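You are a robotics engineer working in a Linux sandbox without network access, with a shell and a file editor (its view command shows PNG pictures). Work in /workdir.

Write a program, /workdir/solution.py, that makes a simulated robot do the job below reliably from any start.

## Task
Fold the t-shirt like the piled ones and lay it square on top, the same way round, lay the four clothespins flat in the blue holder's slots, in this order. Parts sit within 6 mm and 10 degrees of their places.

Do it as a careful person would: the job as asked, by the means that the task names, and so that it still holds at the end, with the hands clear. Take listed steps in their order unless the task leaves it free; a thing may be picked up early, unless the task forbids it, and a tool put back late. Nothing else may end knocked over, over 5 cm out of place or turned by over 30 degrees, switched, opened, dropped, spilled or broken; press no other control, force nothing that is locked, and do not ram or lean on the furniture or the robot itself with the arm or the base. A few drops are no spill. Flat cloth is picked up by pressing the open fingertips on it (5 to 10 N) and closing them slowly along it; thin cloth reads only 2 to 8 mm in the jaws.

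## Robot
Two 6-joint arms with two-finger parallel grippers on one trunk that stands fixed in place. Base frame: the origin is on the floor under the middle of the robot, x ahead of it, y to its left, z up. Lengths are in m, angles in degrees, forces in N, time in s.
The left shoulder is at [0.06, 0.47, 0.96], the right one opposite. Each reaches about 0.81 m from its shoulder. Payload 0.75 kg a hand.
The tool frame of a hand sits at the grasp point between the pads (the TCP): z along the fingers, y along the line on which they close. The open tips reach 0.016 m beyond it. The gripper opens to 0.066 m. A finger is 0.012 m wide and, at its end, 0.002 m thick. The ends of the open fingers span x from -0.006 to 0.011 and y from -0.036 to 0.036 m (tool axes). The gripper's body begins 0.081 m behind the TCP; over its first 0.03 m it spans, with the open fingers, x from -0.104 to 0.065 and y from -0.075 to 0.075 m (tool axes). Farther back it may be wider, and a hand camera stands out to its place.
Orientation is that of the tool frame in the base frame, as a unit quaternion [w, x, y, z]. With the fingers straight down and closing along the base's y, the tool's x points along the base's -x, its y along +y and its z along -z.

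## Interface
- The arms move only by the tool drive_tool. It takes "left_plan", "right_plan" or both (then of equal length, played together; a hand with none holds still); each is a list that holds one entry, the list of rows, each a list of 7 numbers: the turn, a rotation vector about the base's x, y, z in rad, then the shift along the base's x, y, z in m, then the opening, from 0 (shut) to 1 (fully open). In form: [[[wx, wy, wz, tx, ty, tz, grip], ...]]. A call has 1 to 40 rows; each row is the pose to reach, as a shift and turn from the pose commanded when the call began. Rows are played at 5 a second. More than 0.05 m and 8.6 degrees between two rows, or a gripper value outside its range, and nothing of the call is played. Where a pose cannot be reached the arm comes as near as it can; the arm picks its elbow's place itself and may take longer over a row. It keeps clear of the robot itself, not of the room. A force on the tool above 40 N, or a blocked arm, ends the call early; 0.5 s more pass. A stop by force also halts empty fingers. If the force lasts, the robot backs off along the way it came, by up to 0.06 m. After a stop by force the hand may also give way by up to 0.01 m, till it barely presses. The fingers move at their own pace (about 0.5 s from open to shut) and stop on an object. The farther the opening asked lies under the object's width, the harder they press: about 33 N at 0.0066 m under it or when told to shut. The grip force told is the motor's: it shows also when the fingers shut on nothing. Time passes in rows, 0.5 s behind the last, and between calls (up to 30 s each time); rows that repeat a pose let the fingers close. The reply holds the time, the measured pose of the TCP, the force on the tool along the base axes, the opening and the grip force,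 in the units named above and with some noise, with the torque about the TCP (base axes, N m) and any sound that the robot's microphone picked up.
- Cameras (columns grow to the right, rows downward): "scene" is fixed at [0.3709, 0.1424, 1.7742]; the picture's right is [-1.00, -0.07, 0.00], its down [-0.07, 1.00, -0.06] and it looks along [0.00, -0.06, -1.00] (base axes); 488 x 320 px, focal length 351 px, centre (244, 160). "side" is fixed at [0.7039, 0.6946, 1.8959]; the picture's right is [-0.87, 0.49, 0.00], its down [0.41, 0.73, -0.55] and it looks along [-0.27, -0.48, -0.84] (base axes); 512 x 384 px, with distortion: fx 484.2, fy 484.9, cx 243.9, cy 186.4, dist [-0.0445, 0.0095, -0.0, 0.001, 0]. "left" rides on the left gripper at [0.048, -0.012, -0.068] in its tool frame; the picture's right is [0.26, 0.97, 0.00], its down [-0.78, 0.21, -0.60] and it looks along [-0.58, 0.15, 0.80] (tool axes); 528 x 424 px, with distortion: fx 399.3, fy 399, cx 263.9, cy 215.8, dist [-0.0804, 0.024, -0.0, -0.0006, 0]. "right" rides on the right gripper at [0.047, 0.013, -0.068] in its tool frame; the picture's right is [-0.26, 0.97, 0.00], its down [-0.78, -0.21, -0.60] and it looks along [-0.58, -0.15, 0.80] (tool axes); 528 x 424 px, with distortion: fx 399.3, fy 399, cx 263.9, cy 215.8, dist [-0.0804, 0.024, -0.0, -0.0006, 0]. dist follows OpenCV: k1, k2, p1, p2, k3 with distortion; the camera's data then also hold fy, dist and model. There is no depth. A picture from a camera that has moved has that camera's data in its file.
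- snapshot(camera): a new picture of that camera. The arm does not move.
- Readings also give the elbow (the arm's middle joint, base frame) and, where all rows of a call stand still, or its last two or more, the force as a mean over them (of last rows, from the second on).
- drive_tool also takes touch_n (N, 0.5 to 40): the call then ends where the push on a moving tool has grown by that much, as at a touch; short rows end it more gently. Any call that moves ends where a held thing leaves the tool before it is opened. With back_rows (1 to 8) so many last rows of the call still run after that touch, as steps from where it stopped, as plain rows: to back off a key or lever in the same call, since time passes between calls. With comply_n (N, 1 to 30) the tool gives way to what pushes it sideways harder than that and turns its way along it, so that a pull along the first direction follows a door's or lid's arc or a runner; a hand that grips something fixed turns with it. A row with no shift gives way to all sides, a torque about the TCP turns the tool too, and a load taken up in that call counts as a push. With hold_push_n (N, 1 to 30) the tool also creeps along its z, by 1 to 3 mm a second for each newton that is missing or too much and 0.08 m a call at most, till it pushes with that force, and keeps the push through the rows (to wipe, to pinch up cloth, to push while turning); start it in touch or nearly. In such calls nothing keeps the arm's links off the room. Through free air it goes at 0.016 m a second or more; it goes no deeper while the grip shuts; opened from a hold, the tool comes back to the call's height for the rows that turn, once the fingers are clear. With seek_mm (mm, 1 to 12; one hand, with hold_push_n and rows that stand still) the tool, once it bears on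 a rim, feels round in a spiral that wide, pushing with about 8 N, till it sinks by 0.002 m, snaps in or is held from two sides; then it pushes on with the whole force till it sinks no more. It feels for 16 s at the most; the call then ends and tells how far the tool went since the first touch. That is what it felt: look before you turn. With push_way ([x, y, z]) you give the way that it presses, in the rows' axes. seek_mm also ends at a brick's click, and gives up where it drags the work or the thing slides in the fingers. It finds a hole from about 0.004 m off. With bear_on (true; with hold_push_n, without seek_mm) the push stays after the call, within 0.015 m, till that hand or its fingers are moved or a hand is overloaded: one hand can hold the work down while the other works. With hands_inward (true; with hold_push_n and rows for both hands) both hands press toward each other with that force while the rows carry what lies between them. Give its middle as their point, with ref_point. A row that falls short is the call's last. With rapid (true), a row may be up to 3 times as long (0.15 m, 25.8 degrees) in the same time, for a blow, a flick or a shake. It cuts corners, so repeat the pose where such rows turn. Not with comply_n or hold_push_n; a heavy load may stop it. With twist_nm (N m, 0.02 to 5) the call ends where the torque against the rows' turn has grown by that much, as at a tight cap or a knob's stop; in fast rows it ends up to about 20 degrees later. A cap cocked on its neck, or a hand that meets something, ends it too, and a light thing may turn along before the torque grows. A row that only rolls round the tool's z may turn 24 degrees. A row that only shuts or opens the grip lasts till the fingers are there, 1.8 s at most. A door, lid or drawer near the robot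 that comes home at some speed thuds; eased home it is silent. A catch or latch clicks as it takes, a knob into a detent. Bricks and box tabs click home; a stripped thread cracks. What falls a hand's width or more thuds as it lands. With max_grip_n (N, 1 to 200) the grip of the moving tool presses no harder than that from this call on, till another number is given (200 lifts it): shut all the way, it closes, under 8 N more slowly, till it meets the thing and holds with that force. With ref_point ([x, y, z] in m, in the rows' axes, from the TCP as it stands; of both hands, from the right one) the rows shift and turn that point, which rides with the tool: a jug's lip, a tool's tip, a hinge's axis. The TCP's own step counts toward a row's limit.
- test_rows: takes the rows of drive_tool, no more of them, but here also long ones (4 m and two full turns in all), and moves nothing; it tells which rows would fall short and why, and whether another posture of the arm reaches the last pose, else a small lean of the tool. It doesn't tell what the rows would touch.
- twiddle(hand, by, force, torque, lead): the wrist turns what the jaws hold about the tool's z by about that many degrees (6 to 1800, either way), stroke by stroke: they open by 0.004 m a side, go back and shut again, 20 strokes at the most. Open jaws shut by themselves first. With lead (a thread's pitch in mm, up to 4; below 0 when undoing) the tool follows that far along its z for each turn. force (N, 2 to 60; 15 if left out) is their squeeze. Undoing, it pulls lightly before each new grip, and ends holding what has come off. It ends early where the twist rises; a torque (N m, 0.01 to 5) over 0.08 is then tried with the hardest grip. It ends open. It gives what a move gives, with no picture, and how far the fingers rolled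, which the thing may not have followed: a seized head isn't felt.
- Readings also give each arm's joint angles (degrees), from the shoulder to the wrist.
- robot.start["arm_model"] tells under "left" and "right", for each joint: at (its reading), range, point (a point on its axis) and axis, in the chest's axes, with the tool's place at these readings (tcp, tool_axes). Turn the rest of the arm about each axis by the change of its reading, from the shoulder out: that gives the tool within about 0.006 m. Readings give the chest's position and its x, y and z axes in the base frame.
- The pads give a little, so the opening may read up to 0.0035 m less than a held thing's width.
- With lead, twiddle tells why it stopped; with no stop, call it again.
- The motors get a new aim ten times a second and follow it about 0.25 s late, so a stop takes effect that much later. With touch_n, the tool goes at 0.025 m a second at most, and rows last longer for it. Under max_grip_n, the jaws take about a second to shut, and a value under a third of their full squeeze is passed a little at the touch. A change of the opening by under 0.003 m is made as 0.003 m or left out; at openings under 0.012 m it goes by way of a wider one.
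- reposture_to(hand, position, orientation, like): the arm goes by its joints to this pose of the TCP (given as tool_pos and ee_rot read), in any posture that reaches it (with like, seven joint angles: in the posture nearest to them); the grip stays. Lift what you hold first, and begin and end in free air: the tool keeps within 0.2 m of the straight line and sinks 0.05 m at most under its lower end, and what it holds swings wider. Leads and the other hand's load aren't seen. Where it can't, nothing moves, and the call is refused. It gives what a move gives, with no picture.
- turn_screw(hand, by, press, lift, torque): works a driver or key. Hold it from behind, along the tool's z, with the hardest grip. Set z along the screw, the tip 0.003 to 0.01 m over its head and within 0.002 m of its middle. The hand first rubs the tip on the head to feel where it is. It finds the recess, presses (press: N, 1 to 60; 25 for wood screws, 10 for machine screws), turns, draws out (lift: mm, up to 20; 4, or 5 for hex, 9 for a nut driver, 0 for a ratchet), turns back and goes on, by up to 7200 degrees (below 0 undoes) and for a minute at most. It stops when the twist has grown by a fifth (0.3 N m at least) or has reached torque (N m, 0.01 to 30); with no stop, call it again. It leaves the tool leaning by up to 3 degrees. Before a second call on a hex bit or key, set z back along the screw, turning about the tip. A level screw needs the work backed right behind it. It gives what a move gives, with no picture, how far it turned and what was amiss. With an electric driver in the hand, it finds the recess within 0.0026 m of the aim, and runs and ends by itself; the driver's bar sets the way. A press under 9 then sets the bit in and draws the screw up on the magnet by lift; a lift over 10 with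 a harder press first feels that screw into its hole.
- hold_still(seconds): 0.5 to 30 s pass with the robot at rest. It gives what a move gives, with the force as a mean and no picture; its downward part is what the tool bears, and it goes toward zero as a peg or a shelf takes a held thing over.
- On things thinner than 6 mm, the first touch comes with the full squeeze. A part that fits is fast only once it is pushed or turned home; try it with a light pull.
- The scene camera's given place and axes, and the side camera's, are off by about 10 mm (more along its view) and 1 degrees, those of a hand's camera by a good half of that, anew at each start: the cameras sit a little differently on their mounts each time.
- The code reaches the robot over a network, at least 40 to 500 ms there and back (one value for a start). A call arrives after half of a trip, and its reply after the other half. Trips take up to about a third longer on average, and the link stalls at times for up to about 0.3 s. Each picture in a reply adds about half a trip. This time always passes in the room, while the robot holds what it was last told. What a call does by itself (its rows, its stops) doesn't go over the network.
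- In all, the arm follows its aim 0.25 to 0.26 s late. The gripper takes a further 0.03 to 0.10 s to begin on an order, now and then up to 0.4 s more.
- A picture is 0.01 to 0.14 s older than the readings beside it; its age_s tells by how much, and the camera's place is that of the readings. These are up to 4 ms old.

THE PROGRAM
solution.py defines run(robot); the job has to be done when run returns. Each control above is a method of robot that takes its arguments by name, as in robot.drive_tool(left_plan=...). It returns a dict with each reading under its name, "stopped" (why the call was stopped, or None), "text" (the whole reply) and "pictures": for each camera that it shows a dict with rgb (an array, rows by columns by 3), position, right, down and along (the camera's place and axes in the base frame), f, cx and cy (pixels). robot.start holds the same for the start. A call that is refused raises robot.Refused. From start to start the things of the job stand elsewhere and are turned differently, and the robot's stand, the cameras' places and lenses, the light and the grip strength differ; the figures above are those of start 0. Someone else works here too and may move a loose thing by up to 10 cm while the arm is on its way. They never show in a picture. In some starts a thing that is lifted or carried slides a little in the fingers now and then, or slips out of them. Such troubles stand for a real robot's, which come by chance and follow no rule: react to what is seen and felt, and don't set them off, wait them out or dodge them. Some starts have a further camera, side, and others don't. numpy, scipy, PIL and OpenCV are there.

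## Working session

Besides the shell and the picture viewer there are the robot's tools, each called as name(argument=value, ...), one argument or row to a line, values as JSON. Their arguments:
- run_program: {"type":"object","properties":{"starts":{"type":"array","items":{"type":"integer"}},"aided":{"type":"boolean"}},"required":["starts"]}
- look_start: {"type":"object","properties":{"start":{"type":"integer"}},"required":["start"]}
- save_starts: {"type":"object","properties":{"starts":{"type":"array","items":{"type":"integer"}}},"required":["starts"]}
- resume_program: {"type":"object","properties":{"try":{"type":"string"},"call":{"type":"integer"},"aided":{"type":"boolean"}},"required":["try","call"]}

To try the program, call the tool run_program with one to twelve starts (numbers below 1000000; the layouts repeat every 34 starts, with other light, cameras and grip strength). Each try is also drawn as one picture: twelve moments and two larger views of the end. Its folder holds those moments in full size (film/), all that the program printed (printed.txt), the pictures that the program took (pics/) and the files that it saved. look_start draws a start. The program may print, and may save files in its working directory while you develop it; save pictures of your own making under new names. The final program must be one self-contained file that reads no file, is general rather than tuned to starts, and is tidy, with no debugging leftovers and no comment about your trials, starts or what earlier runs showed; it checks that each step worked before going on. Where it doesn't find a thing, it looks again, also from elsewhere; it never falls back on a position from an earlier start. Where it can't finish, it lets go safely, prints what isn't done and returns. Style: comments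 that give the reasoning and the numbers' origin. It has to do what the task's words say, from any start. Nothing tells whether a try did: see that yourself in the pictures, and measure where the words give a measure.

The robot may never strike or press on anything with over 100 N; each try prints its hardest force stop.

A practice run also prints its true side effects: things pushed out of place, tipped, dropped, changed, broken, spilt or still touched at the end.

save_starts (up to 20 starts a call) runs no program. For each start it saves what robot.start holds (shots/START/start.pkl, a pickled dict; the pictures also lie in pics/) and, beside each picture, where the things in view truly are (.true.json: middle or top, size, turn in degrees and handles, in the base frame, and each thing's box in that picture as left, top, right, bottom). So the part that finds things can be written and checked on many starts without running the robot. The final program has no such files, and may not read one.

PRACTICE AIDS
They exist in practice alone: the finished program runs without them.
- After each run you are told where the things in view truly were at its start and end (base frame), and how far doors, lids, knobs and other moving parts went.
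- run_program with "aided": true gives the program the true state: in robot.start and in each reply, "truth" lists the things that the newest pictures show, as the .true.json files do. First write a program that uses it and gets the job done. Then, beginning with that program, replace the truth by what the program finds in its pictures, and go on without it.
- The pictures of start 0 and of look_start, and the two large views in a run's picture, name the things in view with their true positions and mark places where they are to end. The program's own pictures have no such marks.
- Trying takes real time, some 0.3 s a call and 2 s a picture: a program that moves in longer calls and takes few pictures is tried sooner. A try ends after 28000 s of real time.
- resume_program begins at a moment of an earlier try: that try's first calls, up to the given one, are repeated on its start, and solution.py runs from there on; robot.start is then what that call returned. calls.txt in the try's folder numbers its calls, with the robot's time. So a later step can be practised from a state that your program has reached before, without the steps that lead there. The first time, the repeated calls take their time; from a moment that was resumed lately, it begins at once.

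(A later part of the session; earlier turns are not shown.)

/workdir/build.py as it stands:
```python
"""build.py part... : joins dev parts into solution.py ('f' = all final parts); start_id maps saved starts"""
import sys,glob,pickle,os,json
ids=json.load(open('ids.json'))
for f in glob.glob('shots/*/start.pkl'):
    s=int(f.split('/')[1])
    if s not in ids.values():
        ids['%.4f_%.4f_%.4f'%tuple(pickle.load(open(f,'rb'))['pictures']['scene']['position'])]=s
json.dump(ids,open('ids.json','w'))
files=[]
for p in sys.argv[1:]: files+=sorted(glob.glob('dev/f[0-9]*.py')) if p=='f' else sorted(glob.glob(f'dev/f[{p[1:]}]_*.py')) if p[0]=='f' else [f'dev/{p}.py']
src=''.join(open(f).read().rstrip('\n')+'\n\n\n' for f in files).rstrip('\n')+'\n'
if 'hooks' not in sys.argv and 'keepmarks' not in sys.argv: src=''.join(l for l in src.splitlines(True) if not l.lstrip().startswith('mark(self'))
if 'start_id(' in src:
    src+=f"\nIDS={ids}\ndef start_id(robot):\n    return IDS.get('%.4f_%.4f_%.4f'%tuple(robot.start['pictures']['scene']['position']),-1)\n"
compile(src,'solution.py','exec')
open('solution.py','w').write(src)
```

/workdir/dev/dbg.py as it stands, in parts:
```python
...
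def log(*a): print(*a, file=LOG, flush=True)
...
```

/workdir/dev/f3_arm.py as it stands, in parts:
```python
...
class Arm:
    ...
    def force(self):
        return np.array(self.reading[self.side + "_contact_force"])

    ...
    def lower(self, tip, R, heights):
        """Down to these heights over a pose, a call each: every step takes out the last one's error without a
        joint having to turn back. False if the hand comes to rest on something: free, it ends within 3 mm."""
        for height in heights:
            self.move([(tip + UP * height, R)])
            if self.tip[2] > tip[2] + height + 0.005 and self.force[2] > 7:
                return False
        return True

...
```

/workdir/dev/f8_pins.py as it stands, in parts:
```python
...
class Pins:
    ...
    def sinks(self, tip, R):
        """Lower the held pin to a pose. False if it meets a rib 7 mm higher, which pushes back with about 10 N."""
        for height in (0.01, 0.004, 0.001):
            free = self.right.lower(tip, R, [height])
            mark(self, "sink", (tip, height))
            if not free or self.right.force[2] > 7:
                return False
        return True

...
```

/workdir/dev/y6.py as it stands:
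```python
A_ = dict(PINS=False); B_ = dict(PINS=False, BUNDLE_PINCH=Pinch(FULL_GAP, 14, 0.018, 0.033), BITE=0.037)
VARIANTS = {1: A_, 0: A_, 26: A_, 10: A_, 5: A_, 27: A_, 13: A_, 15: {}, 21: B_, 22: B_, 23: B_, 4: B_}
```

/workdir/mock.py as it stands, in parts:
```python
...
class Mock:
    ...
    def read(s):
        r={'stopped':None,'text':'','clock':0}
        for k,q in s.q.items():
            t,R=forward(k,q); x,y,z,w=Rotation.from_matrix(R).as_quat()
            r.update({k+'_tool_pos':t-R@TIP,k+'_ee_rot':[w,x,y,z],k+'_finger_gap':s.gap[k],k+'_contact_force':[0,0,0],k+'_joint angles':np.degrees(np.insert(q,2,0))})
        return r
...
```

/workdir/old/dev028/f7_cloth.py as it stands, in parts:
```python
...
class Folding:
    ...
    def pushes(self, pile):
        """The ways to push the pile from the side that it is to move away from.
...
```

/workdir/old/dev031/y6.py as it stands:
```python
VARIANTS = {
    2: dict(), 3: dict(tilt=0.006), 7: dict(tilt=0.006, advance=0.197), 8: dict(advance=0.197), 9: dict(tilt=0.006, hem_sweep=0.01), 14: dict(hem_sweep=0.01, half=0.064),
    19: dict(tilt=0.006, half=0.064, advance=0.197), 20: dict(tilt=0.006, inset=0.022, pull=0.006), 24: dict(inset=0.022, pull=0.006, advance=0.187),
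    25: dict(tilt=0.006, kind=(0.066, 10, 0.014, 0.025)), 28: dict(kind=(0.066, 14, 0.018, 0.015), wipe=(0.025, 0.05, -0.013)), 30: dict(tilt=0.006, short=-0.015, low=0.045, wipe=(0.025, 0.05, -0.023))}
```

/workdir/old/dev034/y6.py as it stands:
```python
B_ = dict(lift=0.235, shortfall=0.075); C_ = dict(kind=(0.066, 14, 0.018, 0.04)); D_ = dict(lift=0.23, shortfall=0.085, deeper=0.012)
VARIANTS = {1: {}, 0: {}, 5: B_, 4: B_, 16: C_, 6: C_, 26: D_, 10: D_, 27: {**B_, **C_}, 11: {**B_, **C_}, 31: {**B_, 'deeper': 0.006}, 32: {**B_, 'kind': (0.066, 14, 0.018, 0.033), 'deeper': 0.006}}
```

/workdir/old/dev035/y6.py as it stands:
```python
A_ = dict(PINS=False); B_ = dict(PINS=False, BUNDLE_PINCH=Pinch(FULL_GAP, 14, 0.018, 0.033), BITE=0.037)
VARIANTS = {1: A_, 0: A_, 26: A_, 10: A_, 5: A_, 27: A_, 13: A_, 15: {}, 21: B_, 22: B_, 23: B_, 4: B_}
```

```bash
cd /workdir; python3 - <<'E'
s=open('dev/f8_pins.py').read()
def rep(a,b,n=1):
    global s
    assert s.count(a)==n,(a,s.count(a)); s=s.replace(a,b)
rep('''            free = self.right.lower(tip, R, [height])
''','''            self.right.lower(tip, R, [height])
''')
rep("if not free or self.right.force[2] > 7:","if self.right.force[2] > 7:")
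open('dev/f8_pins.py','w').write(s)
s=open('dev/f3_arm.py').read()
rep("False if the hand comes to rest on something: free, it ends within 3 mm.","False if the hand meets something: it then trails and pushes.")
open('dev/f3_arm.py','w').write(s)
E
PONLY=1 ONSIDE=1 python3 mock.py 9 15 12 20 & PONLY=1 ONSIDE=1 python3 mock.py 4 28 32 30; wait; python3 build.py f dbg hooks y8
```

```text
9 parked 2 in [] y 0.16 ok ['r', 'r', 'r', 'r', 'r', 'r', 'r'] 153 20 506 {'K:rnear': -253, 'P:rnear': -238, 'P:rstep': 25, 'P:rlow': -7}
4 parked 3 in [] y 0.16 ok ['r', 'r', 'r', 'r', 'r', 'r', 'r', 'r'] 176 22 557 {'P:rlow': -7}
28 parked 2 in [] y 0.16 ok ['r', 'l', 'r', 'r', 'r', 'r', 'r'] 155 20 547 {'P:rlow': -7}
15 parked 3 in [] y 0.16 ok ['l', 'r', 'r', 'r', 'r', 'r', 'r', 'r'] 179 22 595 {'P:rlow': -7}
12 parked 1 in [] y 0.16 ok ['r', 'r', 'r', 'r', 'r', 'r'] 132 18 391 {'P:rlow': -7}
32 parked 3 in [] y 0.16 ok ['r', 'l', 'r', 'r', 'r', 'r', 'r', 'r'] 176 22 550 {'P:rlow': -7}
30 parked 1 in [] y 0.16 ok ['r', 'r', 'r', 'r', 'r', 'r'] 134 18 474 {'P:rnear': -236, 'P:rlow': -7}
20 parked 2 in [] y 0.16 ok ['r', 'r', 'r', 'r', 'r', 'r', 'r'] 154 20 514 {'P:rstep': 39, 'P:rlow': -7}
```

run_program(
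  starts=[8,25,12,1,6,10,18,20,30],
  aided=true,
)

```text
start 8: the program ran to its end; ended at 865 s after 603 calls; force stops 0; side effects: none; picture: runs/037_start8/film.png
truly, at the start (base frame, m): orange t-shirt middle [0.529, 0.226, 0.742], its own corners (two of the hem, then the upper outer ends) [[0.289, 0.071, 0.742], [0.306, 0.404, 0.742], [0.656, 0.472, 0.743], [0.631, -0.032, 0.743]], the middle of its top edge [0.732, 0.216, 0.742], 100% lying open; blue holder middle [0.374, -0.328, 0.746], turned 3.0 degrees; clothespin middle [0.285, -0.097, 0.748], turned -122.0 degrees; clothespin middle [0.346, -0.082, 0.748], turned -99.0 degrees; clothespin middle [0.37, -0.189, 0.748], turned 106.0 degrees; clothespin middle [0.428, -0.154, 0.748], turned -96.0 degrees; folded orange t-shirt middle [0.666, -0.239, 0.771], turned -80.0 degrees; folded orange t-shirt middle [0.677, -0.228, 0.75], turned -83.0 degrees
truly, at the end (base frame, m): orange t-shirt middle [0.529, 0.226, 0.742], its own corners (two of the hem, then the upper outer ends) [[0.289, 0.071, 0.742], [0.306, 0.404, 0.742], [0.656, 0.472, 0.743], [0.631, -0.032, 0.743]], the middle of its top edge [0.732, 0.216, 0.742], 100% lying open; blue holder middle [0.375, -0.326, 0.746], turned 3.0 degrees; clothespin middle [0.39, -0.326, 0.754], turned -87.0 degrees; clothespin middle [0.327, -0.327, 0.754], turned -87.0 degrees; clothespin middle [0.423, -0.324, 0.754], turned 93.0 degrees; clothespin middle [0.357, -0.329, 0.754], turned -87.0 degrees; mustard pot middle [0.347, 0.579, 0.757], turned 90.0 degrees; pepper pot middle [0.307, 0.634, 0.768], turned 90.0 degrees; salt pot middle [0.382, 0.634, 0.768], turned 90.0 degrees; egg spoon middle [0.344, 0.686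, 0.748], turned -88.0 degrees; egg spoon middle [0.344, 0.734, 0.748], turned -92.0 degrees

start 25: the program ran to its end; ended at 804 s after 584 calls; force stops 0; side effects: none; picture: runs/037_start25/film.png
truly, at the start (base frame, m): orange t-shirt middle [0.518, 0.201, 0.742], its own corners (two of the hem, then the upper outer ends) [[0.287, 0.034, 0.742], [0.286, 0.367, 0.742], [0.633, 0.453, 0.743], [0.633, -0.052, 0.743]], the middle of its top edge [0.721, 0.201, 0.742], 100% lying open; blue holder middle [0.36, -0.295, 0.746], turned -93.0 degrees; clothespin middle [0.31, -0.116, 0.748], turned 73.0 degrees; clothespin middle [0.357, -0.111, 0.748], turned -92.0 degrees; clothespin middle [0.467, -0.176, 0.748], turned 113.0 degrees; clothespin middle [0.398, -0.019, 0.748], turned -155.0 degrees; folded orange t-shirt middle [0.655, -0.235, 0.771], turned -89.0 degrees; folded orange t-shirt middle [0.665, -0.231, 0.75], turned -92.0 degrees
truly, at the end (base frame, m): orange t-shirt middle [0.518, 0.201, 0.742], its own corners (two of the hem, then the upper outer ends) [[0.287, 0.034, 0.742], [0.286, 0.367, 0.742], [0.633, 0.453, 0.743], [0.633, -0.052, 0.743]], the middle of its top edge [0.721, 0.201, 0.742], 100% lying open; blue holder middle [0.356, -0.3, 0.746], turned -94.0 degrees; clothespin middle [0.356, -0.319, 0.754], turned -4.0 degrees; clothespin middle [0.359, -0.284, 0.754], turned 175.0 degrees; clothespin middle [0.353, -0.349, 0.754], turned -5.0 degrees; clothespin middle [0.358, -0.251, 0.754], turned 176.0 degrees; mustard pot middle [0.347, 0.579, 0.757], turned 90.0 degrees; pepper pot middle [0.307, 0.634, 0.768], turned 90.0 degrees; salt pot middle [0.382, 0.634, 0.768], turned 90.0 degrees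; egg spoon middle [0.344, 0.686, 0.748], turned -88.0 degrees

start 12: the program ran to its end; ended at 825 s after 539 calls; force stops 0; side effects: none; picture: runs/037_start12/film.png
truly, at the start (base frame, m): orange t-shirt middle [0.534, 0.217, 0.742], its own corners (two of the hem, then the upper outer ends) [[0.306, 0.047, 0.742], [0.3, 0.379, 0.742], [0.645, 0.471, 0.743], [0.653, -0.033, 0.743]], the middle of its top edge [0.737, 0.221, 0.742], 100% lying open; blue holder middle [0.361, -0.315, 0.746], turned -164.0 degrees; clothespin middle [0.279, -0.071, 0.748], turned 82.0 degrees; clothespin middle [0.326, -0.051, 0.748], turned -90.0 degrees; clothespin middle [0.407, -0.035, 0.748], turned 102.0 degrees; clothespin middle [0.358, -0.17, 0.748], turned -82.0 degrees; folded orange t-shirt middle [0.627, -0.218, 0.771], turned -80.0 degrees; folded orange t-shirt middle [0.638, -0.206, 0.75], turned -82.0 degrees
truly, at the end (base frame, m): orange t-shirt middle [0.534, 0.217, 0.742], its own corners (two of the hem, then the upper outer ends) [[0.306, 0.047, 0.742], [0.3, 0.379, 0.742], [0.645, 0.471, 0.743], [0.653, -0.033, 0.743]], the middle of its top edge [0.737, 0.221, 0.742], 100% lying open; blue holder middle [0.365, -0.317, 0.746], turned -165.0 degrees; clothespin middle [0.348, -0.321, 0.754], turned 105.0 degrees; clothespin middle [0.378, -0.314, 0.754], turned -75.0 degrees; clothespin middle [0.319, -0.327, 0.754], turned 105.0 degrees; clothespin middle [0.409, -0.305, 0.754], turned -75.0 degrees; mustard pot middle [0.347, 0.579, 0.757], turned 90.0 degrees

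start 1: the program ran to its end; ended at 733 s after 609 calls; force stops 0; side effects: none; picture: runs/037_start1/film.png
truly, at the start (base frame, m): orange t-shirt middle [0.561, 0.237, 0.742], its own corners (two of the hem, then the upper outer ends) [[0.328, 0.073, 0.742], [0.331, 0.406, 0.742], [0.679, 0.488, 0.743], [0.673, -0.017, 0.743]], the middle of its top edge [0.764, 0.235, 0.742], 100% lying open; blue holder middle [0.384, -0.305, 0.746], turned -81.0 degrees; clothespin middle [0.339, -0.029, 0.748], turned 104.0 degrees; clothespin middle [0.297, -0.139, 0.748], turned -79.0 degrees; clothespin middle [0.369, -0.146, 0.748], turned 60.0 degrees; clothespin middle [0.422, -0.015, 0.748], turned -81.0 degrees; folded orange t-shirt middle [0.612, -0.222, 0.771], turned -100.0 degrees; folded orange t-shirt middle [0.622, -0.224, 0.75], turned -103.0 degrees
truly, at the end (base frame, m): orange t-shirt middle [0.561, 0.237, 0.742], its own corners (two of the hem, then the upper outer ends) [[0.328, 0.073, 0.742], [0.331, 0.406, 0.742], [0.679, 0.488, 0.743], [0.673, -0.017, 0.743]], the middle of its top edge [0.764, 0.235, 0.742], 100% lying open; blue holder middle [0.381, -0.304, 0.746], turned -83.0 degrees; clothespin middle [0.38, -0.287, 0.754], turned 7.0 degrees; clothespin middle [0.376, -0.257, 0.754], turned -172.0 degrees; clothespin middle [0.384, -0.321, 0.754], turned 9.0 degrees; clothespin middle [0.389, -0.352, 0.754], turned -173.0 degrees; mustard pot middle [0.347, 0.579, 0.757], turned 90.0 degrees

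start 6: the program ran to its end; ended at 1052 s after 647 calls; force stops 0; side effects: none; picture: runs/037_start6/film.png
truly, at the start (base frame, m): orange t-shirt middle [0.494, 0.239, 0.742], its own corners (two of the hem, then the upper outer ends) [[0.255, 0.083, 0.742], [0.271, 0.416, 0.742], [0.621, 0.485, 0.743], [0.597, -0.019, 0.743]], the middle of its top edge [0.697, 0.229, 0.742], 100% lying open; blue holder middle [0.322, -0.287, 0.746], turned 168.0 degrees; clothespin middle [0.298, -0.042, 0.748], turned -112.0 degrees; clothespin middle [0.266, -0.176, 0.748], turned -16.0 degrees; clothespin middle [0.41, -0.047, 0.748], turned 104.0 degrees; clothespin middle [0.344, -0.157, 0.748], turned -94.0 degrees; folded orange t-shirt middle [0.603, -0.251, 0.771], turned -79.0 degrees; folded orange t-shirt middle [0.614, -0.238, 0.75], turned -82.0 degrees
truly, at the end (base frame, m): orange t-shirt middle [0.494, 0.239, 0.742], its own corners (two of the hem, then the upper outer ends) [[0.255, 0.083, 0.742], [0.271, 0.416, 0.742], [0.621, 0.485, 0.743], [0.597, -0.019, 0.743]], the middle of its top edge [0.697, 0.229, 0.742], 100% lying open; blue holder middle [0.317, -0.287, 0.746], turned 168.0 degrees; clothespin middle [0.335, -0.291, 0.754], turned -102.0 degrees; clothespin middle [0.27, -0.276, 0.754], turned 80.0 degrees; clothespin middle [0.366, -0.295, 0.754], turned 78.0 degrees; clothespin middle [0.304, -0.284, 0.754], turned -102.0 degrees; mustard pot middle [0.297, 0.579, 0.757], turned 90.0 degrees; salt pot middle [0.332, 0.634, 0.768], turned 90.0 degrees; pepper pot middle [0.257, 0.634, 0.768], turned 90.0 degrees; egg spoon middle [0.295, 0.685, 0.748], turned -88.0 degrees; egg spoon middle [0.295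, 0.734, 0.748], turned -92.0 degrees; egg cup middle [0.331, 0.797, 0.758], turned 90.0 degrees; egg cup middle [0.259, 0.797, 0.758], turned 90.0 degrees; breakfast tray middle [0.497, 0.783, 0.751], turned -90.0 degrees

start 10: the program ran to its end; ended at 750 s after 582 calls; force stops 0; side effects: none; picture: runs/037_start10/film.png
truly, at the start (base frame, m): orange t-shirt middle [0.51, 0.231, 0.742], its own corners (two of the hem, then the upper outer ends) [[0.274, 0.07, 0.742], [0.283, 0.403, 0.742], [0.632, 0.48, 0.743], [0.618, -0.024, 0.743]], the middle of its top edge [0.713, 0.226, 0.742], 100% lying open; blue holder middle [0.278, -0.307, 0.746], turned -85.0 degrees; clothespin middle [0.244, -0.088, 0.748], turned 73.0 degrees; clothespin middle [0.291, -0.169, 0.748], turned -90.0 degrees; clothespin middle [0.39, -0.088, 0.748], turned -34.0 degrees; clothespin middle [0.373, -0.224, 0.748], turned -102.0 degrees; folded orange t-shirt middle [0.584, -0.192, 0.771], turned -73.0 degrees; folded orange t-shirt middle [0.593, -0.18, 0.75], turned -76.0 degrees
truly, at the end (base frame, m): orange t-shirt middle [0.51, 0.231, 0.742], its own corners (two of the hem, then the upper outer ends) [[0.274, 0.07, 0.742], [0.283, 0.403, 0.742], [0.632, 0.48, 0.743], [0.618, -0.024, 0.743]], the middle of its top edge [0.713, 0.226, 0.742], 100% lying open; blue holder middle [0.278, -0.306, 0.746], turned -85.0 degrees; clothespin middle [0.281, -0.32, 0.754], turned 5.0 degrees; clothespin middle [0.274, -0.257, 0.754], turned -176.0 degrees; clothespin middle [0.284, -0.353, 0.754], turned 3.0 degrees; clothespin middle [0.276, -0.29, 0.754], turned -175.0 degrees; mustard pot middle [0.297, 0.579, 0.757], turned 90.0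 degrees; salt pot middle [0.332, 0.634, 0.768], turned 90.0 degrees; egg spoon middle [0.295, 0.734, 0.748], turned -92.0 degrees; egg cup middle [0.331, 0.797, 0.758], turned 90.0 degrees; egg cup middle [0.259, 0.797, 0.758], turned 90.0 degrees; breakfast tray middle [0.497, 0.783, 0.751], turned -90.0 degrees

start 18: the program ran to its end; ended at 791 s after 619 calls; force stops 0; side effects: none; picture: runs/037_start18/film.png
truly, at the start (base frame, m): orange t-shirt middle [0.47, 0.326, 0.742], its own corners (two of the hem, then the upper outer ends) [[0.23, 0.172, 0.742], [0.248, 0.505, 0.742], [0.599, 0.571, 0.743], [0.571, 0.068, 0.743]], the middle of its top edge [0.672, 0.315, 0.742], 100% lying open; blue holder middle [0.283, -0.195, 0.746], turned -92.0 degrees; clothespin middle [0.401, -0.199, 0.748], turned -113.0 degrees; clothespin middle [0.281, 0.02, 0.748], turned -68.0 degrees; clothespin middle [0.348, -0.021, 0.748], turned 95.0 degrees; clothespin middle [0.399, 0.018, 0.748], turned -74.0 degrees; folded orange t-shirt middle [0.584, -0.099, 0.771], turned -115.0 degrees; folded orange t-shirt middle [0.593, -0.094, 0.75], turned -117.0 degrees
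truly, at the end (base frame, m): orange t-shirt middle [0.47, 0.326, 0.742], its own corners (two of the hem, then the upper outer ends) [[0.23, 0.172, 0.742], [0.248, 0.505, 0.742], [0.599, 0.571, 0.743], [0.571, 0.068, 0.743]], the middle of its top edge [0.672, 0.315, 0.742], 100% lying open; blue holder middle [0.28, -0.201, 0.746], turned -94.0 degrees; clothespin middle [0.278, -0.25, 0.754], turned 176.0 degrees; clothespin middle [0.279, -0.217, 0.754], turned 175.0 degrees; clothespin middle [0.283, -0.186, 0.754], turned -3.0 degrees; clothespin middle [0.284, -0.153, 0.754], turned 176.0 degrees; mustard pot middle [0.297, 0.679, 0.757], turned 90.0 degrees

start 20: the program ran to its end; ended at 777 s after 557 calls; force stops 0; side effects: none; picture: runs/037_start20/film.png
truly, at the start (base frame, m): orange t-shirt middle [0.504, 0.249, 0.742], its own corners (two of the hem, then the upper outer ends) [[0.267, 0.091, 0.742], [0.278, 0.423, 0.742], [0.627, 0.497, 0.743], [0.61, -0.007, 0.743]], the middle of its top edge [0.707, 0.242, 0.742], 100% lying open; blue holder middle [0.377, -0.292, 0.746], turned 170.0 degrees; clothespin middle [0.29, -0.132, 0.748], turned 73.0 degrees; clothespin middle [0.353, -0.052, 0.748], turned -90.0 degrees; clothespin middle [0.44, -0.036, 0.748], turned -56.0 degrees; clothespin middle [0.533, -0.085, 0.748], turned 155.0 degrees; folded orange t-shirt middle [0.587, -0.249, 0.771], turned -89.0 degrees; folded orange t-shirt middle [0.597, -0.245, 0.75], turned -91.0 degrees
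truly, at the end (base frame, m): orange t-shirt middle [0.504, 0.249, 0.742], its own corners (two of the hem, then the upper outer ends) [[0.267, 0.091, 0.742], [0.278, 0.423, 0.742], [0.627, 0.497, 0.743], [0.61, -0.007, 0.743]], the middle of its top edge [0.707, 0.242, 0.742], 100% lying open; blue holder middle [0.375, -0.288, 0.746], turned 169.0 degrees; clothespin middle [0.329, -0.278, 0.754], turned 78.0 degrees; clothespin middle [0.361, -0.284, 0.754], turned -101.0 degrees; clothespin middle [0.422, -0.297, 0.754], turned -102.0 degrees; clothespin middle [0.392, -0.291, 0.754], turned -102.0 degrees; mustard pot middle [0.347, 0.579, 0.757], turned 90.0 degrees; pepper pot middle [0.307, 0.634, 0.768], turned 90.0 degrees; salt pot middle [0.382, 0.634, 0.768], turned 90.0 degrees; egg spoon middle [0.344, 0.686, 0.748], turned -88.0 degrees; egg spoon middle [0.344, 0.734, 0.748], turned -92.0 degrees; egg cup middle [0.309, 0.797, 0.758], turned 90.0 degrees; egg cup middle [0.381, 0.797, 0.758], turned 90.0 degrees; folded orange t-shirt middle [0.587, -0.249, 0.771], turned -89.0 degrees

start 30: the program ran to its end; ended at 710 s after 569 calls; force stops 0; side effects: none; picture: runs/037_start30/film.png
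truly, at the start (base frame, m): orange t-shirt middle [0.497, 0.295, 0.742], its own corners (two of the hem, then the upper outer ends) [[0.271, 0.121, 0.742], [0.26, 0.454, 0.742], [0.603, 0.552, 0.743], [0.621, 0.047, 0.743]], the middle of its top edge [0.7, 0.303, 0.742], 100% lying open; blue holder middle [0.283, -0.248, 0.746], turned 13.0 degrees; clothespin middle [0.373, -0.021, 0.748], turned 61.0 degrees; clothespin middle [0.281, -0.11, 0.748], turned -83.0 degrees; clothespin middle [0.265, -0.026, 0.748], turned 180.0 degrees; clothespin middle [0.377, -0.097, 0.748], turned 11.0 degrees; folded orange t-shirt middle [0.59, -0.137, 0.771], turned -105.0 degrees; folded orange t-shirt middle [0.599, -0.137, 0.75], turned -108.0 degrees
truly, at the end (base frame, m): orange t-shirt middle [0.497, 0.295, 0.742], its own corners (two of the hem, then the upper outer ends) [[0.271, 0.121, 0.742], [0.26, 0.454, 0.742], [0.603, 0.552, 0.743], [0.621, 0.047, 0.743]], the middle of its top edge [0.7, 0.303, 0.742], 100% lying open; blue holder middle [0.291, -0.247, 0.746], turned 13.0 degrees; clothespin middle [0.308, -0.245, 0.754], turned 101.0 degrees; clothespin middle [0.245, -0.257, 0.754], turned -76.0 degrees; clothespin middle [0.338, -0.236, 0.754], turned -76.0 degrees; clothespin middle [0.277, -0.25, 0.754], turned 102.0 degrees; mustard pot middle [0.297, 0.629, 0.757], turned 90.0 degrees
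```

```bash
cd /workdir; cat > pinsum.py <<'E'
import glob,re,sys
for f in sorted(f for p in sys.argv[1:] for f in glob.glob(p+'/log.txt')):
    L=open(f).read().split('\n'); out=[]
    for i,l in enumerate(L):
        if l.startswith('STATE first') or l.startswith('STATE repaired'): out.append('OK' if all(z==14 and t in(0,180) for *_,z,t in eval(l[l.index('['):])) else l)
        elif l.startswith('== '): out.append(l[3:])
        elif l.startswith('roll_over'): out.append('r')
        elif l.startswith('take_out'): out.append('t')
        elif l.startswith('put_down'): out.append('d')
        elif l.startswith('put_in_slot'): out.append('s')
        elif l.startswith('pick') and 'None' in l: out.append('MISS')
        elif 'SHORT' in l and 'held thing' in l: out.append('left')
        elif l.startswith('UNFIN') or 'limit' in l: out.append(l[:100])
    print(f[5:16],' '.join(out))
E
python3 pinsum.py 'runs/037*'; python3 sinkstat.py 'runs/037*' | grep -E '^[0-9]|^seen|^own|^seated'
```

```text
037_start1/ C S P s s s s OK Q r s d U MISS s MISS r s t d s OK R r s d V t d s r s s OK
037_start10 C S P MISS s s s s OK Q r s U r s t d r s OK R r s V r s t d MISS r s OK
037_start12 C S P s s s s OK Q r s U r s OK R r s V r s t d t d s r s OK
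037_start18 C S P s MISS s s MISS s OK Q r s U r s t d r s OK R r s d V r s s t d r s OK
037_start20 C S P s s s s OK Q r s U r s t d r s OK R r s V r s t d r s OK
037_start25 C S P s s s s OK Q r s U r s t d s OK R r s V t d r s s t d r s OK
037_start30 C S P s s s s OK Q r s U r s t d r s OK R r s V r s t d r s OK
037_start6/ C S P s s s s OK Q r s d U r s s t d r s OK R r s V r s t d t d r s s OK
037_start8/ C S P s s s s OK Q r s U r s t d r s OK R r s V r s t d t d s r s OK
10.0 85 lag [-1.9  -1.38 -0.1   0.94  1.4 ] F [0.  0.4 1.2 1.8 2.  3.1]
4.0 85 lag [-1.9  -1.08  0.2   1.86  3.5 ] F [0.   0.8  1.5  2.76 4.6  9.  ]
1.0 83 lag [-1.4  -0.99  0.    1.09  3.7 ] F [ 0.3  0.6  1.5  2.8  3.1 14.2]
seen [-0.  -0.1 -0. ] [0.5 0.7 0.5] [1.3 1.6 1.4]
own [-0.  -0.1 -0. ] [0.5 0.7 0.5] [1.3 1.6 1.4]
seated 153 hollow [162.5  173.12 222.8 ] width [15.5 16.  16. ] own u [1.9 1.9 1.9 1.9 2.1 2.2 2.3 2.3 2.4 2.6 2.7 2.8] v [2.7 2.9 2.9 3.  3. ]
```

```bash
cd /workdir; for s in 1 10 18; do echo "## $s"; grep -vE '^  pic|^  done|^  sink|^holder|^put_in' runs/037_start$s/log.txt | grep -B1 -A2 'pick.*None' | cut -c1-110; done
```

```text
## 1
  shape [ 3. 16.] ('tilt', 90, 'z', 7)
pick right [ 0.511 -0.351] None 0.026
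  shape [243.  15.] ('tilt', 0, 'z', 8)
pick right [ 0.402 -0.206] (-3.0, 0, False) 0.0139
pick right [ 0.512 -0.351] None 0.0657
  shape [ 1.2 16. ] ('tilt', 90, 'z', 7)
pick right [ 0.576 -0.342] (-3.3, 1, True) 0.0152
## 10
  shape [272.2  14.2] ('tilt', 0, 'z', 8)
pick right [ 0.373 -0.227] None 0.0259
  shape [262.5  14.5] ('tilt', 0, 'z', 8)
pick right [ 0.291 -0.175] (0.8, 0, False) 0.0137
--
put_down
pick right [ 0.374 -0.224] None 0.0659
  shape [ 1.8 16. ] ('tilt', 90, 'z', 7)
pick right [ 0.366 -0.335] (1.3, 0, True) 0.0151
## 18
  shape [235.2  15. ] ('tilt', 0, 'z', 8)
pick right [ 0.348 -0.02 ] None 0.0258
  shape [256.   14.5] ('tilt', 0, 'z', 8)
pick right [0.281 0.021] (1.9, 0, False) 0.0136
--
pick right [0.398 0.019] (-0.3, 4, False) 0.0139
pick right [ 0.347 -0.02 ] None 0.066
  shape [238.2  15. ] ('tilt', 0, 'z', 8)
pick right [ 0.392 -0.077] (-3.1, 1, False) 0.0136
```

```bash
cd /workdir; echo "VARIANTS = {}" > dev/y6.py; FULL=1 python3 mock.py 0 7 & FULL=1 python3 mock.py 12 31; wait; python3 build.py f dbg hooks y6; cp -r dev old/dev038
```

```text
12 parked 1 in [] y 0.16 ['r', 138, 0, 'r', 'r', 'r', 'r'] 378 85 2121 {'C:lJ6': 113, 'T:lJ6': 111}
0 parked 2 in [] y 0.17 ['l', 'r', 81, 0, 'r', 'r', 'r', 'r'] 391 87 2255 {}
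7 parked 1 in [0] y 0.16 ['r', 215, 0, 'r', 'r', 'r', 'r'] 377 85 2174 {'T:lJ6': 111}
31 parked 4 in [] y 0.16 ['r', 'r', 'l', 'r', 152, 0, 'r', 'r', 'r', 'r'] 440 93 2396 {'T:lJ6': 111}
```

run_program(
  starts=[70,71,74,75,76,77,80,82,84,85,86,87],
  aided=true,
)

```text
start 70: the program ran to its end; ended at 778 s after 440 calls; force stops 0; side effects: none; picture: runs/038_start70/film.png
truly, at the start (base frame, m): orange t-shirt middle [0.568, 0.251, 0.742], its own corners (two of the hem, then the upper outer ends) [[0.337, 0.084, 0.742], [0.337, 0.417, 0.742], [0.683, 0.503, 0.743], [0.683, -0.002, 0.743]], the middle of its top edge [0.771, 0.251, 0.742], 100% lying open; blue holder middle [0.438, -0.229, 0.746], turned 90.0 degrees; clothespin middle [0.355, -0.104, 0.748], turned 86.0 degrees; clothespin middle [0.433, 0.002, 0.748], turned 1.0 degrees; clothespin middle [0.422, -0.072, 0.748], turned 112.0 degrees; clothespin middle [0.49, -0.103, 0.748], turned -110.0 degrees
truly, at the end (base frame, m): orange t-shirt middle [0.649, -0.127, 0.795], its own corners (two of the hem, then the upper outer ends) [[0.761, -0.068, 0.791], [0.728, -0.185, 0.79], [0.659, -0.075, 0.799], [0.652, -0.184, 0.791]], the middle of its top edge [0.749, -0.135, 0.793], 25% lying open; blue holder middle [0.438, -0.229, 0.746], turned 90.0 degrees; clothespin middle [0.439, -0.181, 0.754], turned 0.0 degrees; clothespin middle [0.438, -0.247, 0.754], turned 0.0 degrees; clothespin middle [0.437, -0.214, 0.754], turned -1.0 degrees; clothespin middle [0.438, -0.276, 0.754], turned 179.0 degrees; mustard pot middle [0.397, 0.629, 0.757], turned 90.0 degrees; pepper pot middle [0.357, 0.684, 0.768], turned 90.0 degrees; salt pot middle [0.432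, 0.684, 0.768], turned 90.0 degrees; egg spoon middle [0.395, 0.735, 0.748], turned -88.0 degrees; egg spoon middle [0.395, 0.784, 0.748], turned -92.0 degrees

start 71: the program ran to its end; ended at 709 s after 391 calls; force stops 0; side effects: none; picture: runs/038_start71/film.png
truly, at the start (base frame, m): orange t-shirt middle [0.529, 0.22, 0.742], its own corners (two of the hem, then the upper outer ends) [[0.301, 0.049, 0.742], [0.294, 0.382, 0.742], [0.639, 0.475, 0.743], [0.649, -0.03, 0.743]], the middle of its top edge [0.732, 0.224, 0.742], 100% lying open; blue holder middle [0.382, -0.278, 0.746], turned -179.0 degrees; clothespin middle [0.299, -0.152, 0.748], turned 86.0 degrees; clothespin middle [0.26, -0.214, 0.748], turned 98.0 degrees; clothespin middle [0.332, -0.046, 0.748], turned -66.0 degrees; clothespin middle [0.418, -0.129, 0.748], turned 59.0 degrees; folded orange t-shirt middle [0.617, -0.207, 0.771], turned -73.0 degrees; folded orange t-shirt middle [0.627, -0.196, 0.75], turned -76.0 degrees
truly, at the end (base frame, m): orange t-shirt middle [0.598, -0.208, 0.794], its own corners (two of the hem, then the upper outer ends) [[0.689, -0.168, 0.8], [0.696, -0.201, 0.795], [0.599, -0.147, 0.795], [0.616, -0.26, 0.797]], the middle of its top edge [0.686, -0.187, 0.805], 26% lying open; blue holder middle [0.383, -0.277, 0.746], turned -179.0 degrees; clothespin middle [0.367, -0.278, 0.754], turned 91.0 degrees; clothespin middle [0.336, -0.279, 0.754], turned 91.0 degrees; clothespin middle [0.432, -0.275, 0.754], turned -87.0 degrees; clothespin middle [0.399, -0.277, 0.754], turned 93.0 degrees; mustard pot middle [0.347, 0.579, 0.757], turned 90.0 degrees

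start 74: the program ran to its end; ended at 709 s after 434 calls; force stops 0; side effects: none; picture: runs/038_start74/film.png
truly, at the start (base frame, m): orange t-shirt middle [0.494, 0.239, 0.742], its own corners (two of the hem, then the upper outer ends) [[0.255, 0.083, 0.742], [0.271, 0.416, 0.742], [0.621, 0.485, 0.743], [0.597, -0.019, 0.743]], the middle of its top edge [0.697, 0.229, 0.742], 100% lying open; blue holder middle [0.322, -0.287, 0.746], turned 168.0 degrees; clothespin middle [0.298, -0.042, 0.748], turned -112.0 degrees; clothespin middle [0.266, -0.176, 0.748], turned -16.0 degrees; clothespin middle [0.41, -0.047, 0.748], turned 104.0 degrees; clothespin middle [0.344, -0.157, 0.748], turned -94.0 degrees; folded orange t-shirt middle [0.603, -0.251, 0.771], turned -79.0 degrees; folded orange t-shirt middle [0.614, -0.238, 0.75], turned -82.0 degrees
truly, at the end (base frame, m): orange t-shirt middle [0.585, -0.241, 0.795], its own corners (two of the hem, then the upper outer ends) [[0.669, -0.148, 0.795], [0.682, -0.264, 0.79], [0.595, -0.189, 0.8], [0.601, -0.286, 0.79]], the middle of its top edge [0.682, -0.234, 0.787], 25% lying open; blue holder middle [0.323, -0.288, 0.746], turned 168.0 degrees; clothespin middle [0.372, -0.299, 0.754], turned -103.0 degrees; clothespin middle [0.276, -0.278, 0.754], turned 78.0 degrees; clothespin middle [0.341, -0.289, 0.754], turned 76.0 degrees; clothespin middle [0.307, -0.283, 0.754], turned -102.0 degrees; mustard pot middle [0.297, 0.579, 0.757], turned 90.0 degrees; salt pot middle [0.332, 0.634, 0.768], turned 90.0 degrees; pepper pot middle [0.257, 0.634, 0.768], turned 90.0 degrees; egg spoon middle [0.295, 0.685, 0.748], turned -88.0 degrees; egg spoon middle [0.295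, 0.734, 0.748], turned -92.0 degrees; egg cup middle [0.331, 0.797, 0.758], turned 90.0 degrees; egg cup middle [0.259, 0.797, 0.758], turned 90.0 degrees; breakfast tray middle [0.497, 0.783, 0.751], turned -90.0 degrees

start 75: the program ran to its end; ended at 1036 s after 544 calls; force stops 0; side effects: ps pile was pushed out of place; picture: runs/038_start75/film.png
truly, at the start (base frame, m): orange t-shirt middle [0.591, 0.224, 0.742], its own corners (two of the hem, then the upper outer ends) [[0.344, 0.081, 0.742], [0.377, 0.413, 0.742], [0.73, 0.464, 0.743], [0.681, -0.038, 0.743]], the middle of its top edge [0.793, 0.205, 0.742], 100% lying open; blue holder middle [0.397, -0.291, 0.746], turned -90.0 degrees; clothespin middle [0.339, -0.139, 0.748], turned -91.0 degrees; clothespin middle [0.411, -0.025, 0.748], turned -121.0 degrees; clothespin middle [0.502, -0.282, 0.748], turned -96.0 degrees; clothespin middle [0.492, -0.131, 0.748], turned -128.0 degrees; folded orange t-shirt middle [0.732, -0.201, 0.771], turned -84.0 degrees; folded orange t-shirt middle [0.744, -0.193, 0.75], turned -87.0 degrees
truly, at the end (base frame, m): orange t-shirt middle [0.672, -0.095, 0.754], its own corners (two of the hem, then the upper outer ends) [[0.761, -0.049, 0.761], [0.772, -0.115, 0.767], [0.675, -0.035, 0.757], [0.683, -0.137, 0.747]], the middle of its top edge [0.751, -0.089, 0.747], 26% lying open; blue holder middle [0.401, -0.295, 0.746], turned -90.0 degrees; clothespin middle [0.402, -0.312, 0.754], turned -179.0 degrees; clothespin middle [0.402, -0.344, 0.754], turned 180.0 degrees; clothespin middle [0.4, -0.249, 0.754], turned -180.0 degrees; clothespin middle [0.4, -0.281, 0.754], turned -180.0 degrees; mustard pot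 middle [0.397, 0.579, 0.757], turned 90.0 degrees; pepper pot middle [0.357, 0.634, 0.768], turned 90.0 degrees; salt pot middle [0.432, 0.634, 0.768], turned 90.0 degrees; egg spoon middle [0.395, 0.685, 0.748], turned -88.0 degrees; egg spoon middle [0.395, 0.734, 0.748], turned -92.0 degrees; egg cup middle [0.359, 0.797, 0.758], turned 90.0 degrees
The shirt is not folded onto the pile: a part of it lies beside the pile

start 76: the program ran to its end; ended at 663 s after 417 calls; force stops 0; side effects: none; picture: runs/038_start76/film.png
truly, at the start (base frame, m): orange t-shirt middle [0.529, 0.226, 0.742], its own corners (two of the hem, then the upper outer ends) [[0.289, 0.071, 0.742], [0.306, 0.404, 0.742], [0.657, 0.472, 0.743], [0.631, -0.032, 0.743]], the middle of its top edge [0.732, 0.215, 0.742], 100% lying open; blue holder middle [0.374, -0.328, 0.746], turned 3.0 degrees; clothespin middle [0.285, -0.097, 0.748], turned -122.0 degrees; clothespin middle [0.346, -0.082, 0.748], turned -99.0 degrees; clothespin middle [0.37, -0.189, 0.748], turned 106.0 degrees; clothespin middle [0.428, -0.154, 0.748], turned -96.0 degrees; folded orange t-shirt middle [0.666, -0.24, 0.771], turned -80.0 degrees; folded orange t-shirt middle [0.677, -0.228, 0.75], turned -83.0 degrees
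truly, at the end (base frame, m): orange t-shirt middle [0.651, -0.238, 0.794], its own corners (two of the hem, then the upper outer ends) [[0.743, -0.203, 0.79], [0.756, -0.248, 0.794], [0.657, -0.186, 0.795], [0.664, -0.288, 0.797]], the middle of its top edge [0.746, -0.242, 0.792], 26% lying open; blue holder middle [0.375, -0.327, 0.746], turned 4.0 degrees; clothespin middle [0.389, -0.325, 0.754], turned -87.0 degrees; clothespin middle [0.422, -0.322, 0.754], turned -87.0 degrees; clothespin middle [0.327, -0.329, 0.754], turned 94.0 degrees; clothespin middle [0.359, -0.328, 0.754], turned -87.0 degrees; mustard pot middle [0.347, 0.579, 0.757], turned 90.0 degrees; pepper pot middle [0.307, 0.634, 0.768], turned 90.0 degrees; salt pot middle [0.382, 0.634, 0.768], turned 90.0 degrees; egg spoon middle [0.345, 0.685, 0.748], turned -88.0 degrees; egg spoon middle [0.345, 0.734, 0.748], turned -92.0 degrees; egg cup middle [0.309, 0.797, 0.758], turned 90.0 degrees; egg cup middle [0.381, 0.797, 0.758], turned 90.0 degrees; breakfast tray middle [0.547, 0.783, 0.751], turned -90.0 degrees

start 77: the program ran to its end; ended at 586 s after 389 calls; force stops 0; side effects: none; picture: runs/038_start77/film.png
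truly, at the start (base frame, m): orange t-shirt middle [0.452, 0.281, 0.742], its own corners (two of the hem, then the upper outer ends) [[0.214, 0.124, 0.742], [0.228, 0.457, 0.742], [0.577, 0.528, 0.743], [0.556, 0.024, 0.743]], the middle of its top edge [0.655, 0.272, 0.742], 100% lying open; blue holder middle [0.286, -0.257, 0.746], turned -179.0 degrees; clothespin middle [0.271, 0.03, 0.748], turned 84.0 degrees; clothespin middle [0.253, -0.106, 0.748], turned -101.0 degrees; clothespin middle [0.33, -0.106, 0.748], turned 127.0 degrees; clothespin middle [0.439, 0.002, 0.748], turned 161.0 degrees; folded orange t-shirt middle [0.508, -0.198, 0.771], turned -87.0 degrees; folded orange t-shirt middle [0.519, -0.192, 0.75], turned -89.0 degrees
truly, at the end (base frame, m): orange t-shirt middle [0.49, -0.198, 0.793], its own corners (two of the hem, then the upper outer ends) [[0.601, -0.164, 0.8], [0.579, -0.26, 0.799], [0.495, -0.155, 0.795], [0.508, -0.239, 0.79]], the middle of its top edge [0.59, -0.205, 0.79], 28% lying open; blue holder middle [0.286, -0.257, 0.746], turned -179.0 degrees; clothespin middle [0.334, -0.258, 0.754], turned 91.0 degrees; clothespin middle [0.237, -0.259, 0.754], turned -89.0 degrees; clothespin middle [0.271, -0.257, 0.754], turned 91.0 degrees; clothespin middle [0.302, -0.259, 0.754], turned -89.0 degrees; mustard pot middle [0.297, 0.629, 0.757], turned 90.0 degrees; salt pot middle [0.332, 0.684, 0.768], turned 90.0 degrees; pepper pot middle [0.257, 0.684, 0.768], turned 90.0 degrees; egg spoon middle [0.295, 0.735, 0.748], turned -88.0 degrees; egg spoon middle [0.295, 0.784, 0.748], turned -92.0 degrees; folded orange t-shirt middle [0.512, -0.197, 0.771], turned -90.0 degrees; egg cup middle [0.331, 0.846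, 0.758], turned 90.0 degrees

start 80: the program ran to its end; ended at 617 s after 399 calls; force stops 0; side effects: none; picture: runs/038_start80/film.png
truly, at the start (base frame, m): orange t-shirt middle [0.534, 0.217, 0.742], its own corners (two of the hem, then the upper outer ends) [[0.306, 0.047, 0.742], [0.3, 0.379, 0.742], [0.645, 0.471, 0.743], [0.653, -0.033, 0.743]], the middle of its top edge [0.737, 0.221, 0.742], 100% lying open; blue holder middle [0.361, -0.315, 0.746], turned -164.0 degrees; clothespin middle [0.279, -0.071, 0.748], turned 82.0 degrees; clothespin middle [0.326, -0.051, 0.748], turned -90.0 degrees; clothespin middle [0.407, -0.035, 0.748], turned 102.0 degrees; clothespin middle [0.358, -0.17, 0.748], turned -82.0 degrees; folded orange t-shirt middle [0.627, -0.218, 0.771], turned -80.0 degrees; folded orange t-shirt middle [0.638, -0.206, 0.75], turned -82.0 degrees
truly, at the end (base frame, m): orange t-shirt middle [0.618, -0.224, 0.796], its own corners (two of the hem, then the upper outer ends) [[0.722, -0.195, 0.796], [0.71, -0.278, 0.794], [0.609, -0.173, 0.795], [0.631, -0.277, 0.799]], the middle of its top edge [0.703, -0.211, 0.801], 24% lying open; blue holder middle [0.362, -0.315, 0.746], turned -165.0 degrees; clothespin middle [0.38, -0.311, 0.754], turned 104.0 degrees; clothespin middle [0.411, -0.302, 0.754], turned -72.0 degrees; clothespin middle [0.347, -0.317, 0.754], turned 104.0 degrees; clothespin middle [0.318, -0.328, 0.754], turned -74.0 degrees; mustard pot middle [0.347, 0.579, 0.757], turned 90.0 degrees; pepper pot middle [0.307, 0.634, 0.768], turned 90.0 degrees

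start 82: the program ran to its end; ended at 786 s after 468 calls; force stops 0; side effects: none; picture: runs/038_start82/film.png
truly, at the start (base frame, m): orange t-shirt middle [0.564, 0.273, 0.742], its own corners (two of the hem, then the upper outer ends) [[0.327, 0.114, 0.742], [0.338, 0.446, 0.742], [0.687, 0.521, 0.743], [0.671, 0.017, 0.743]], the middle of its top edge [0.767, 0.266, 0.742], 100% lying open; blue holder middle [0.413, -0.246, 0.746], turned -123.0 degrees; clothespin middle [0.351, -0.078, 0.748], turned 95.0 degrees; clothespin middle [0.399, -0.09, 0.748], turned -83.0 degrees; clothespin middle [0.445, -0.081, 0.748], turned 91.0 degrees; clothespin middle [0.537, 0.023, 0.748], turned -107.0 degrees; folded orange t-shirt middle [0.653, -0.186, 0.771], turned -95.0 degrees; folded orange t-shirt middle [0.663, -0.188, 0.75], turned -98.0 degrees
truly, at the end (base frame, m): orange t-shirt middle [0.633, -0.183, 0.793], its own corners (two of the hem, then the upper outer ends) [[0.736, -0.203, 0.8], [0.729, -0.244, 0.8], [0.639, -0.13, 0.801], [0.613, -0.217, 0.79]], the middle of its top edge [0.721, -0.199, 0.798], 27% lying open; blue holder middle [0.41, -0.249, 0.746], turned -123.0 degrees; clothespin middle [0.417, -0.237, 0.754], turned -34.0 degrees; clothespin middle [0.401, -0.264, 0.754], turned 150.0 degrees; clothespin middle [0.383, -0.29, 0.754], turned -32.0 degrees; clothespin middle [0.436, -0.209, 0.754], turned -33.0 degrees; mustard pot middle [0.397, 0.629, 0.757], turned 90.0 degrees; pepper pot middle [0.357, 0.684, 0.768], turned 90.0 degrees; salt pot middle [0.432, 0.684, 0.768], turned 90.0 degrees; egg spoon middle [0.395, 0.735, 0.748], turned -88.0 degrees; egg spoon middle [0.395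, 0.784, 0.748], turned -92.0 degrees; egg cup middle [0.359, 0.846, 0.758], turned 90.0 degrees

start 84: the program ran to its end; ended at 727 s after 410 calls; force stops 0; side effects: none; picture: runs/038_start84/film.png
truly, at the start (base frame, m): orange t-shirt middle [0.532, 0.34, 0.742], its own corners (two of the hem, then the upper outer ends) [[0.302, 0.172, 0.742], [0.299, 0.505, 0.742], [0.645, 0.593, 0.743], [0.648, 0.089, 0.743]], the middle of its top edge [0.735, 0.342, 0.742], 100% lying open; blue holder middle [0.349, -0.207, 0.746], turned 76.0 degrees; clothespin middle [0.285, 0.013, 0.748], turned 81.0 degrees; clothespin middle [0.345, -0.057, 0.748], turned -108.0 degrees; clothespin middle [0.405, -0.022, 0.748], turned 86.0 degrees; clothespin middle [0.425, 0.084, 0.748], turned 147.0 degrees; folded orange t-shirt middle [0.623, -0.156, 0.771], turned -80.0 degrees; folded orange t-shirt middle [0.634, -0.144, 0.75], turned -83.0 degrees
truly, at the end (base frame, m): orange t-shirt middle [0.609, -0.157, 0.793], its own corners (two of the hem, then the upper outer ends) [[0.697, -0.079, 0.806], [0.72, -0.169, 0.804], [0.589, -0.104, 0.8], [0.622, -0.203, 0.792]], the middle of its top edge [0.703, -0.143, 0.793], 27% lying open; blue holder middle [0.349, -0.208, 0.746], turned 76.0 degrees; clothespin middle [0.354, -0.195, 0.754], turned -13.0 degrees; clothespin middle [0.339, -0.254, 0.754], turned 168.0 degrees; clothespin middle [0.362, -0.163, 0.754], turned -14.0 degrees; clothespin middle [0.344, -0.225, 0.754], turned 165.0 degrees

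start 85: the program ran to its end; ended at 725 s after 373 calls; force stops 0; side effects: none; picture: runs/038_start85/film.png
truly, at the start (base frame, m): orange t-shirt middle [0.495, 0.208, 0.742], its own corners (two of the hem, then the upper outer ends) [[0.277, 0.025, 0.742], [0.251, 0.357, 0.742], [0.59, 0.469, 0.743], [0.629, -0.034, 0.743]], the middle of its top edge [0.697, 0.224, 0.742], 100% lying open; blue holder middle [0.289, -0.309, 0.746], turned -82.0 degrees; clothespin middle [0.324, -0.051, 0.748], turned 109.0 degrees; clothespin middle [0.254, -0.03, 0.748], turned -71.0 degrees; clothespin middle [0.256, -0.148, 0.748], turned 64.0 degrees; clothespin middle [0.391, -0.198, 0.748], turned -75.0 degrees; folded orange t-shirt middle [0.63, -0.215, 0.771], turned -70.0 degrees; folded orange t-shirt middle [0.639, -0.206, 0.75], turned -72.0 degrees
truly, at the end (base frame, m): orange t-shirt middle [0.613, -0.214, 0.796], its own corners (two of the hem, then the upper outer ends) [[0.675, -0.11, 0.801], [0.705, -0.205, 0.803], [0.6, -0.168, 0.8], [0.598, -0.248, 0.787]], the middle of its top edge [0.687, -0.193, 0.812], 27% lying open; blue holder middle [0.289, -0.309, 0.746], turned -82.0 degrees; clothespin middle [0.296, -0.355, 0.754], turned 8.0 degrees; clothespin middle [0.291, -0.325, 0.754], turned -174.0 degrees; clothespin middle [0.29, -0.293, 0.754], turned 7.0 degrees; clothespin middle [0.283, -0.261, 0.754], turned -173.0 degrees; mustard pot middle [0.297, 0.579, 0.757], turned 90.0 degrees; pepper pot middle [0.257, 0.634, 0.768], turned 90.0 degrees; egg cup middle [0.331, 0.797, 0.758], turned 90.0 degrees; breakfast tray middle [0.497, 0.783, 0.751], turned -90.0 degrees

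start 86: the program ran to its end; ended at 688 s after 386 calls; force stops 0; side effects: none; picture: runs/038_start86/film.png
truly, at the start (base frame, m): orange t-shirt middle [0.47, 0.326, 0.742], its own corners (two of the hem, then the upper outer ends) [[0.23, 0.172, 0.742], [0.248, 0.505, 0.742], [0.599, 0.571, 0.743], [0.571, 0.067, 0.743]], the middle of its top edge [0.673, 0.314, 0.742], 100% lying open; blue holder middle [0.283, -0.195, 0.746], turned -92.0 degrees; clothespin middle [0.401, -0.199, 0.748], turned -113.0 degrees; clothespin middle [0.281, 0.02, 0.748], turned -68.0 degrees; clothespin middle [0.348, -0.022, 0.748], turned 95.0 degrees; clothespin middle [0.399, 0.018, 0.748], turned -74.0 degrees; folded orange t-shirt middle [0.584, -0.099, 0.771], turned -115.0 degrees; folded orange t-shirt middle [0.593, -0.094, 0.75], turned -117.0 degrees
truly, at the end (base frame, m): orange t-shirt middle [0.571, -0.068, 0.794], its own corners (two of the hem, then the upper outer ends) [[0.677, -0.078, 0.798], [0.608, -0.153, 0.792], [0.607, -0.026, 0.801], [0.545, -0.121, 0.791]], the middle of its top edge [0.634, -0.105, 0.81], 27% lying open; blue holder middle [0.283, -0.195, 0.746], turned -92.0 degrees; clothespin middle [0.282, -0.242, 0.754], turned 178.0 degrees; clothespin middle [0.284, -0.21, 0.754], turned 178.0 degrees; clothespin middle [0.285, -0.18, 0.754], turned 0.0 degrees; clothespin middle [0.285, -0.149, 0.754], turned 179.0 degrees; salt pot middle [0.332, 0.734, 0.768], turned 90.0 degrees; egg spoon middle [0.295, 0.834, 0.748], turned -92.0 degrees

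start 87: the program ran to its end; ended at 1115 s after 597 calls; force stops 0; side effects: none; picture: runs/038_start87/film.png
truly, at the start (base frame, m): orange t-shirt middle [0.6, 0.253, 0.742], its own corners (two of the hem, then the upper outer ends) [[0.363, 0.094, 0.742], [0.374, 0.427, 0.742], [0.723, 0.501, 0.743], [0.707, -0.003, 0.743]], the middle of its top edge [0.803, 0.246, 0.742], 100% lying open; blue holder middle [0.422, -0.239, 0.746], turned 174.0 degrees; clothespin middle [0.353, -0.036, 0.748], turned 86.0 degrees; clothespin middle [0.393, -0.117, 0.748], turned -94.0 degrees; clothespin middle [0.451, -0.062, 0.748], turned 96.0 degrees; clothespin middle [0.524, 0.023, 0.748], turned -106.0 degrees; folded orange t-shirt middle [0.689, -0.172, 0.771], turned -67.0 degrees; folded orange t-shirt middle [0.696, -0.164, 0.75], turned -69.0 degrees
truly, at the end (base frame, m): orange t-shirt middle [0.664, -0.176, 0.793], its own corners (two of the hem, then the upper outer ends) [[0.743, -0.099, 0.795], [0.771, -0.178, 0.799], [0.698, -0.126, 0.801], [0.676, -0.214, 0.792]], the middle of its top edge [0.759, -0.143, 0.79], 27% lying open; blue holder middle [0.418, -0.241, 0.746], turned 172.0 degrees; clothespin middle [0.357, -0.036, 0.748], turned 86.0 degrees; clothespin middle [0.367, -0.238, 0.758], turned -101.0 degrees; clothespin middle [0.449, -0.065, 0.748], turned 97.0 degrees; clothespin middle [0.446, 0.051, 0.748], turned 3.0 degrees; mustard pot middle [0.397, 0.629, 0.757], turned 90.0 degrees; pepper pot middle [0.357, 0.684, 0.768], turned 90.0 degrees; salt pot middle [0.432, 0.684, 0.768], turned 90.0 degrees; egg spoon middle [0.395, 0.735, 0.748], turned -88.0 degrees; egg spoon middle [0.395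, 0.784, 0.748], turned -92.0 degrees
The clothespins are not done: not all of them are in the holder
```

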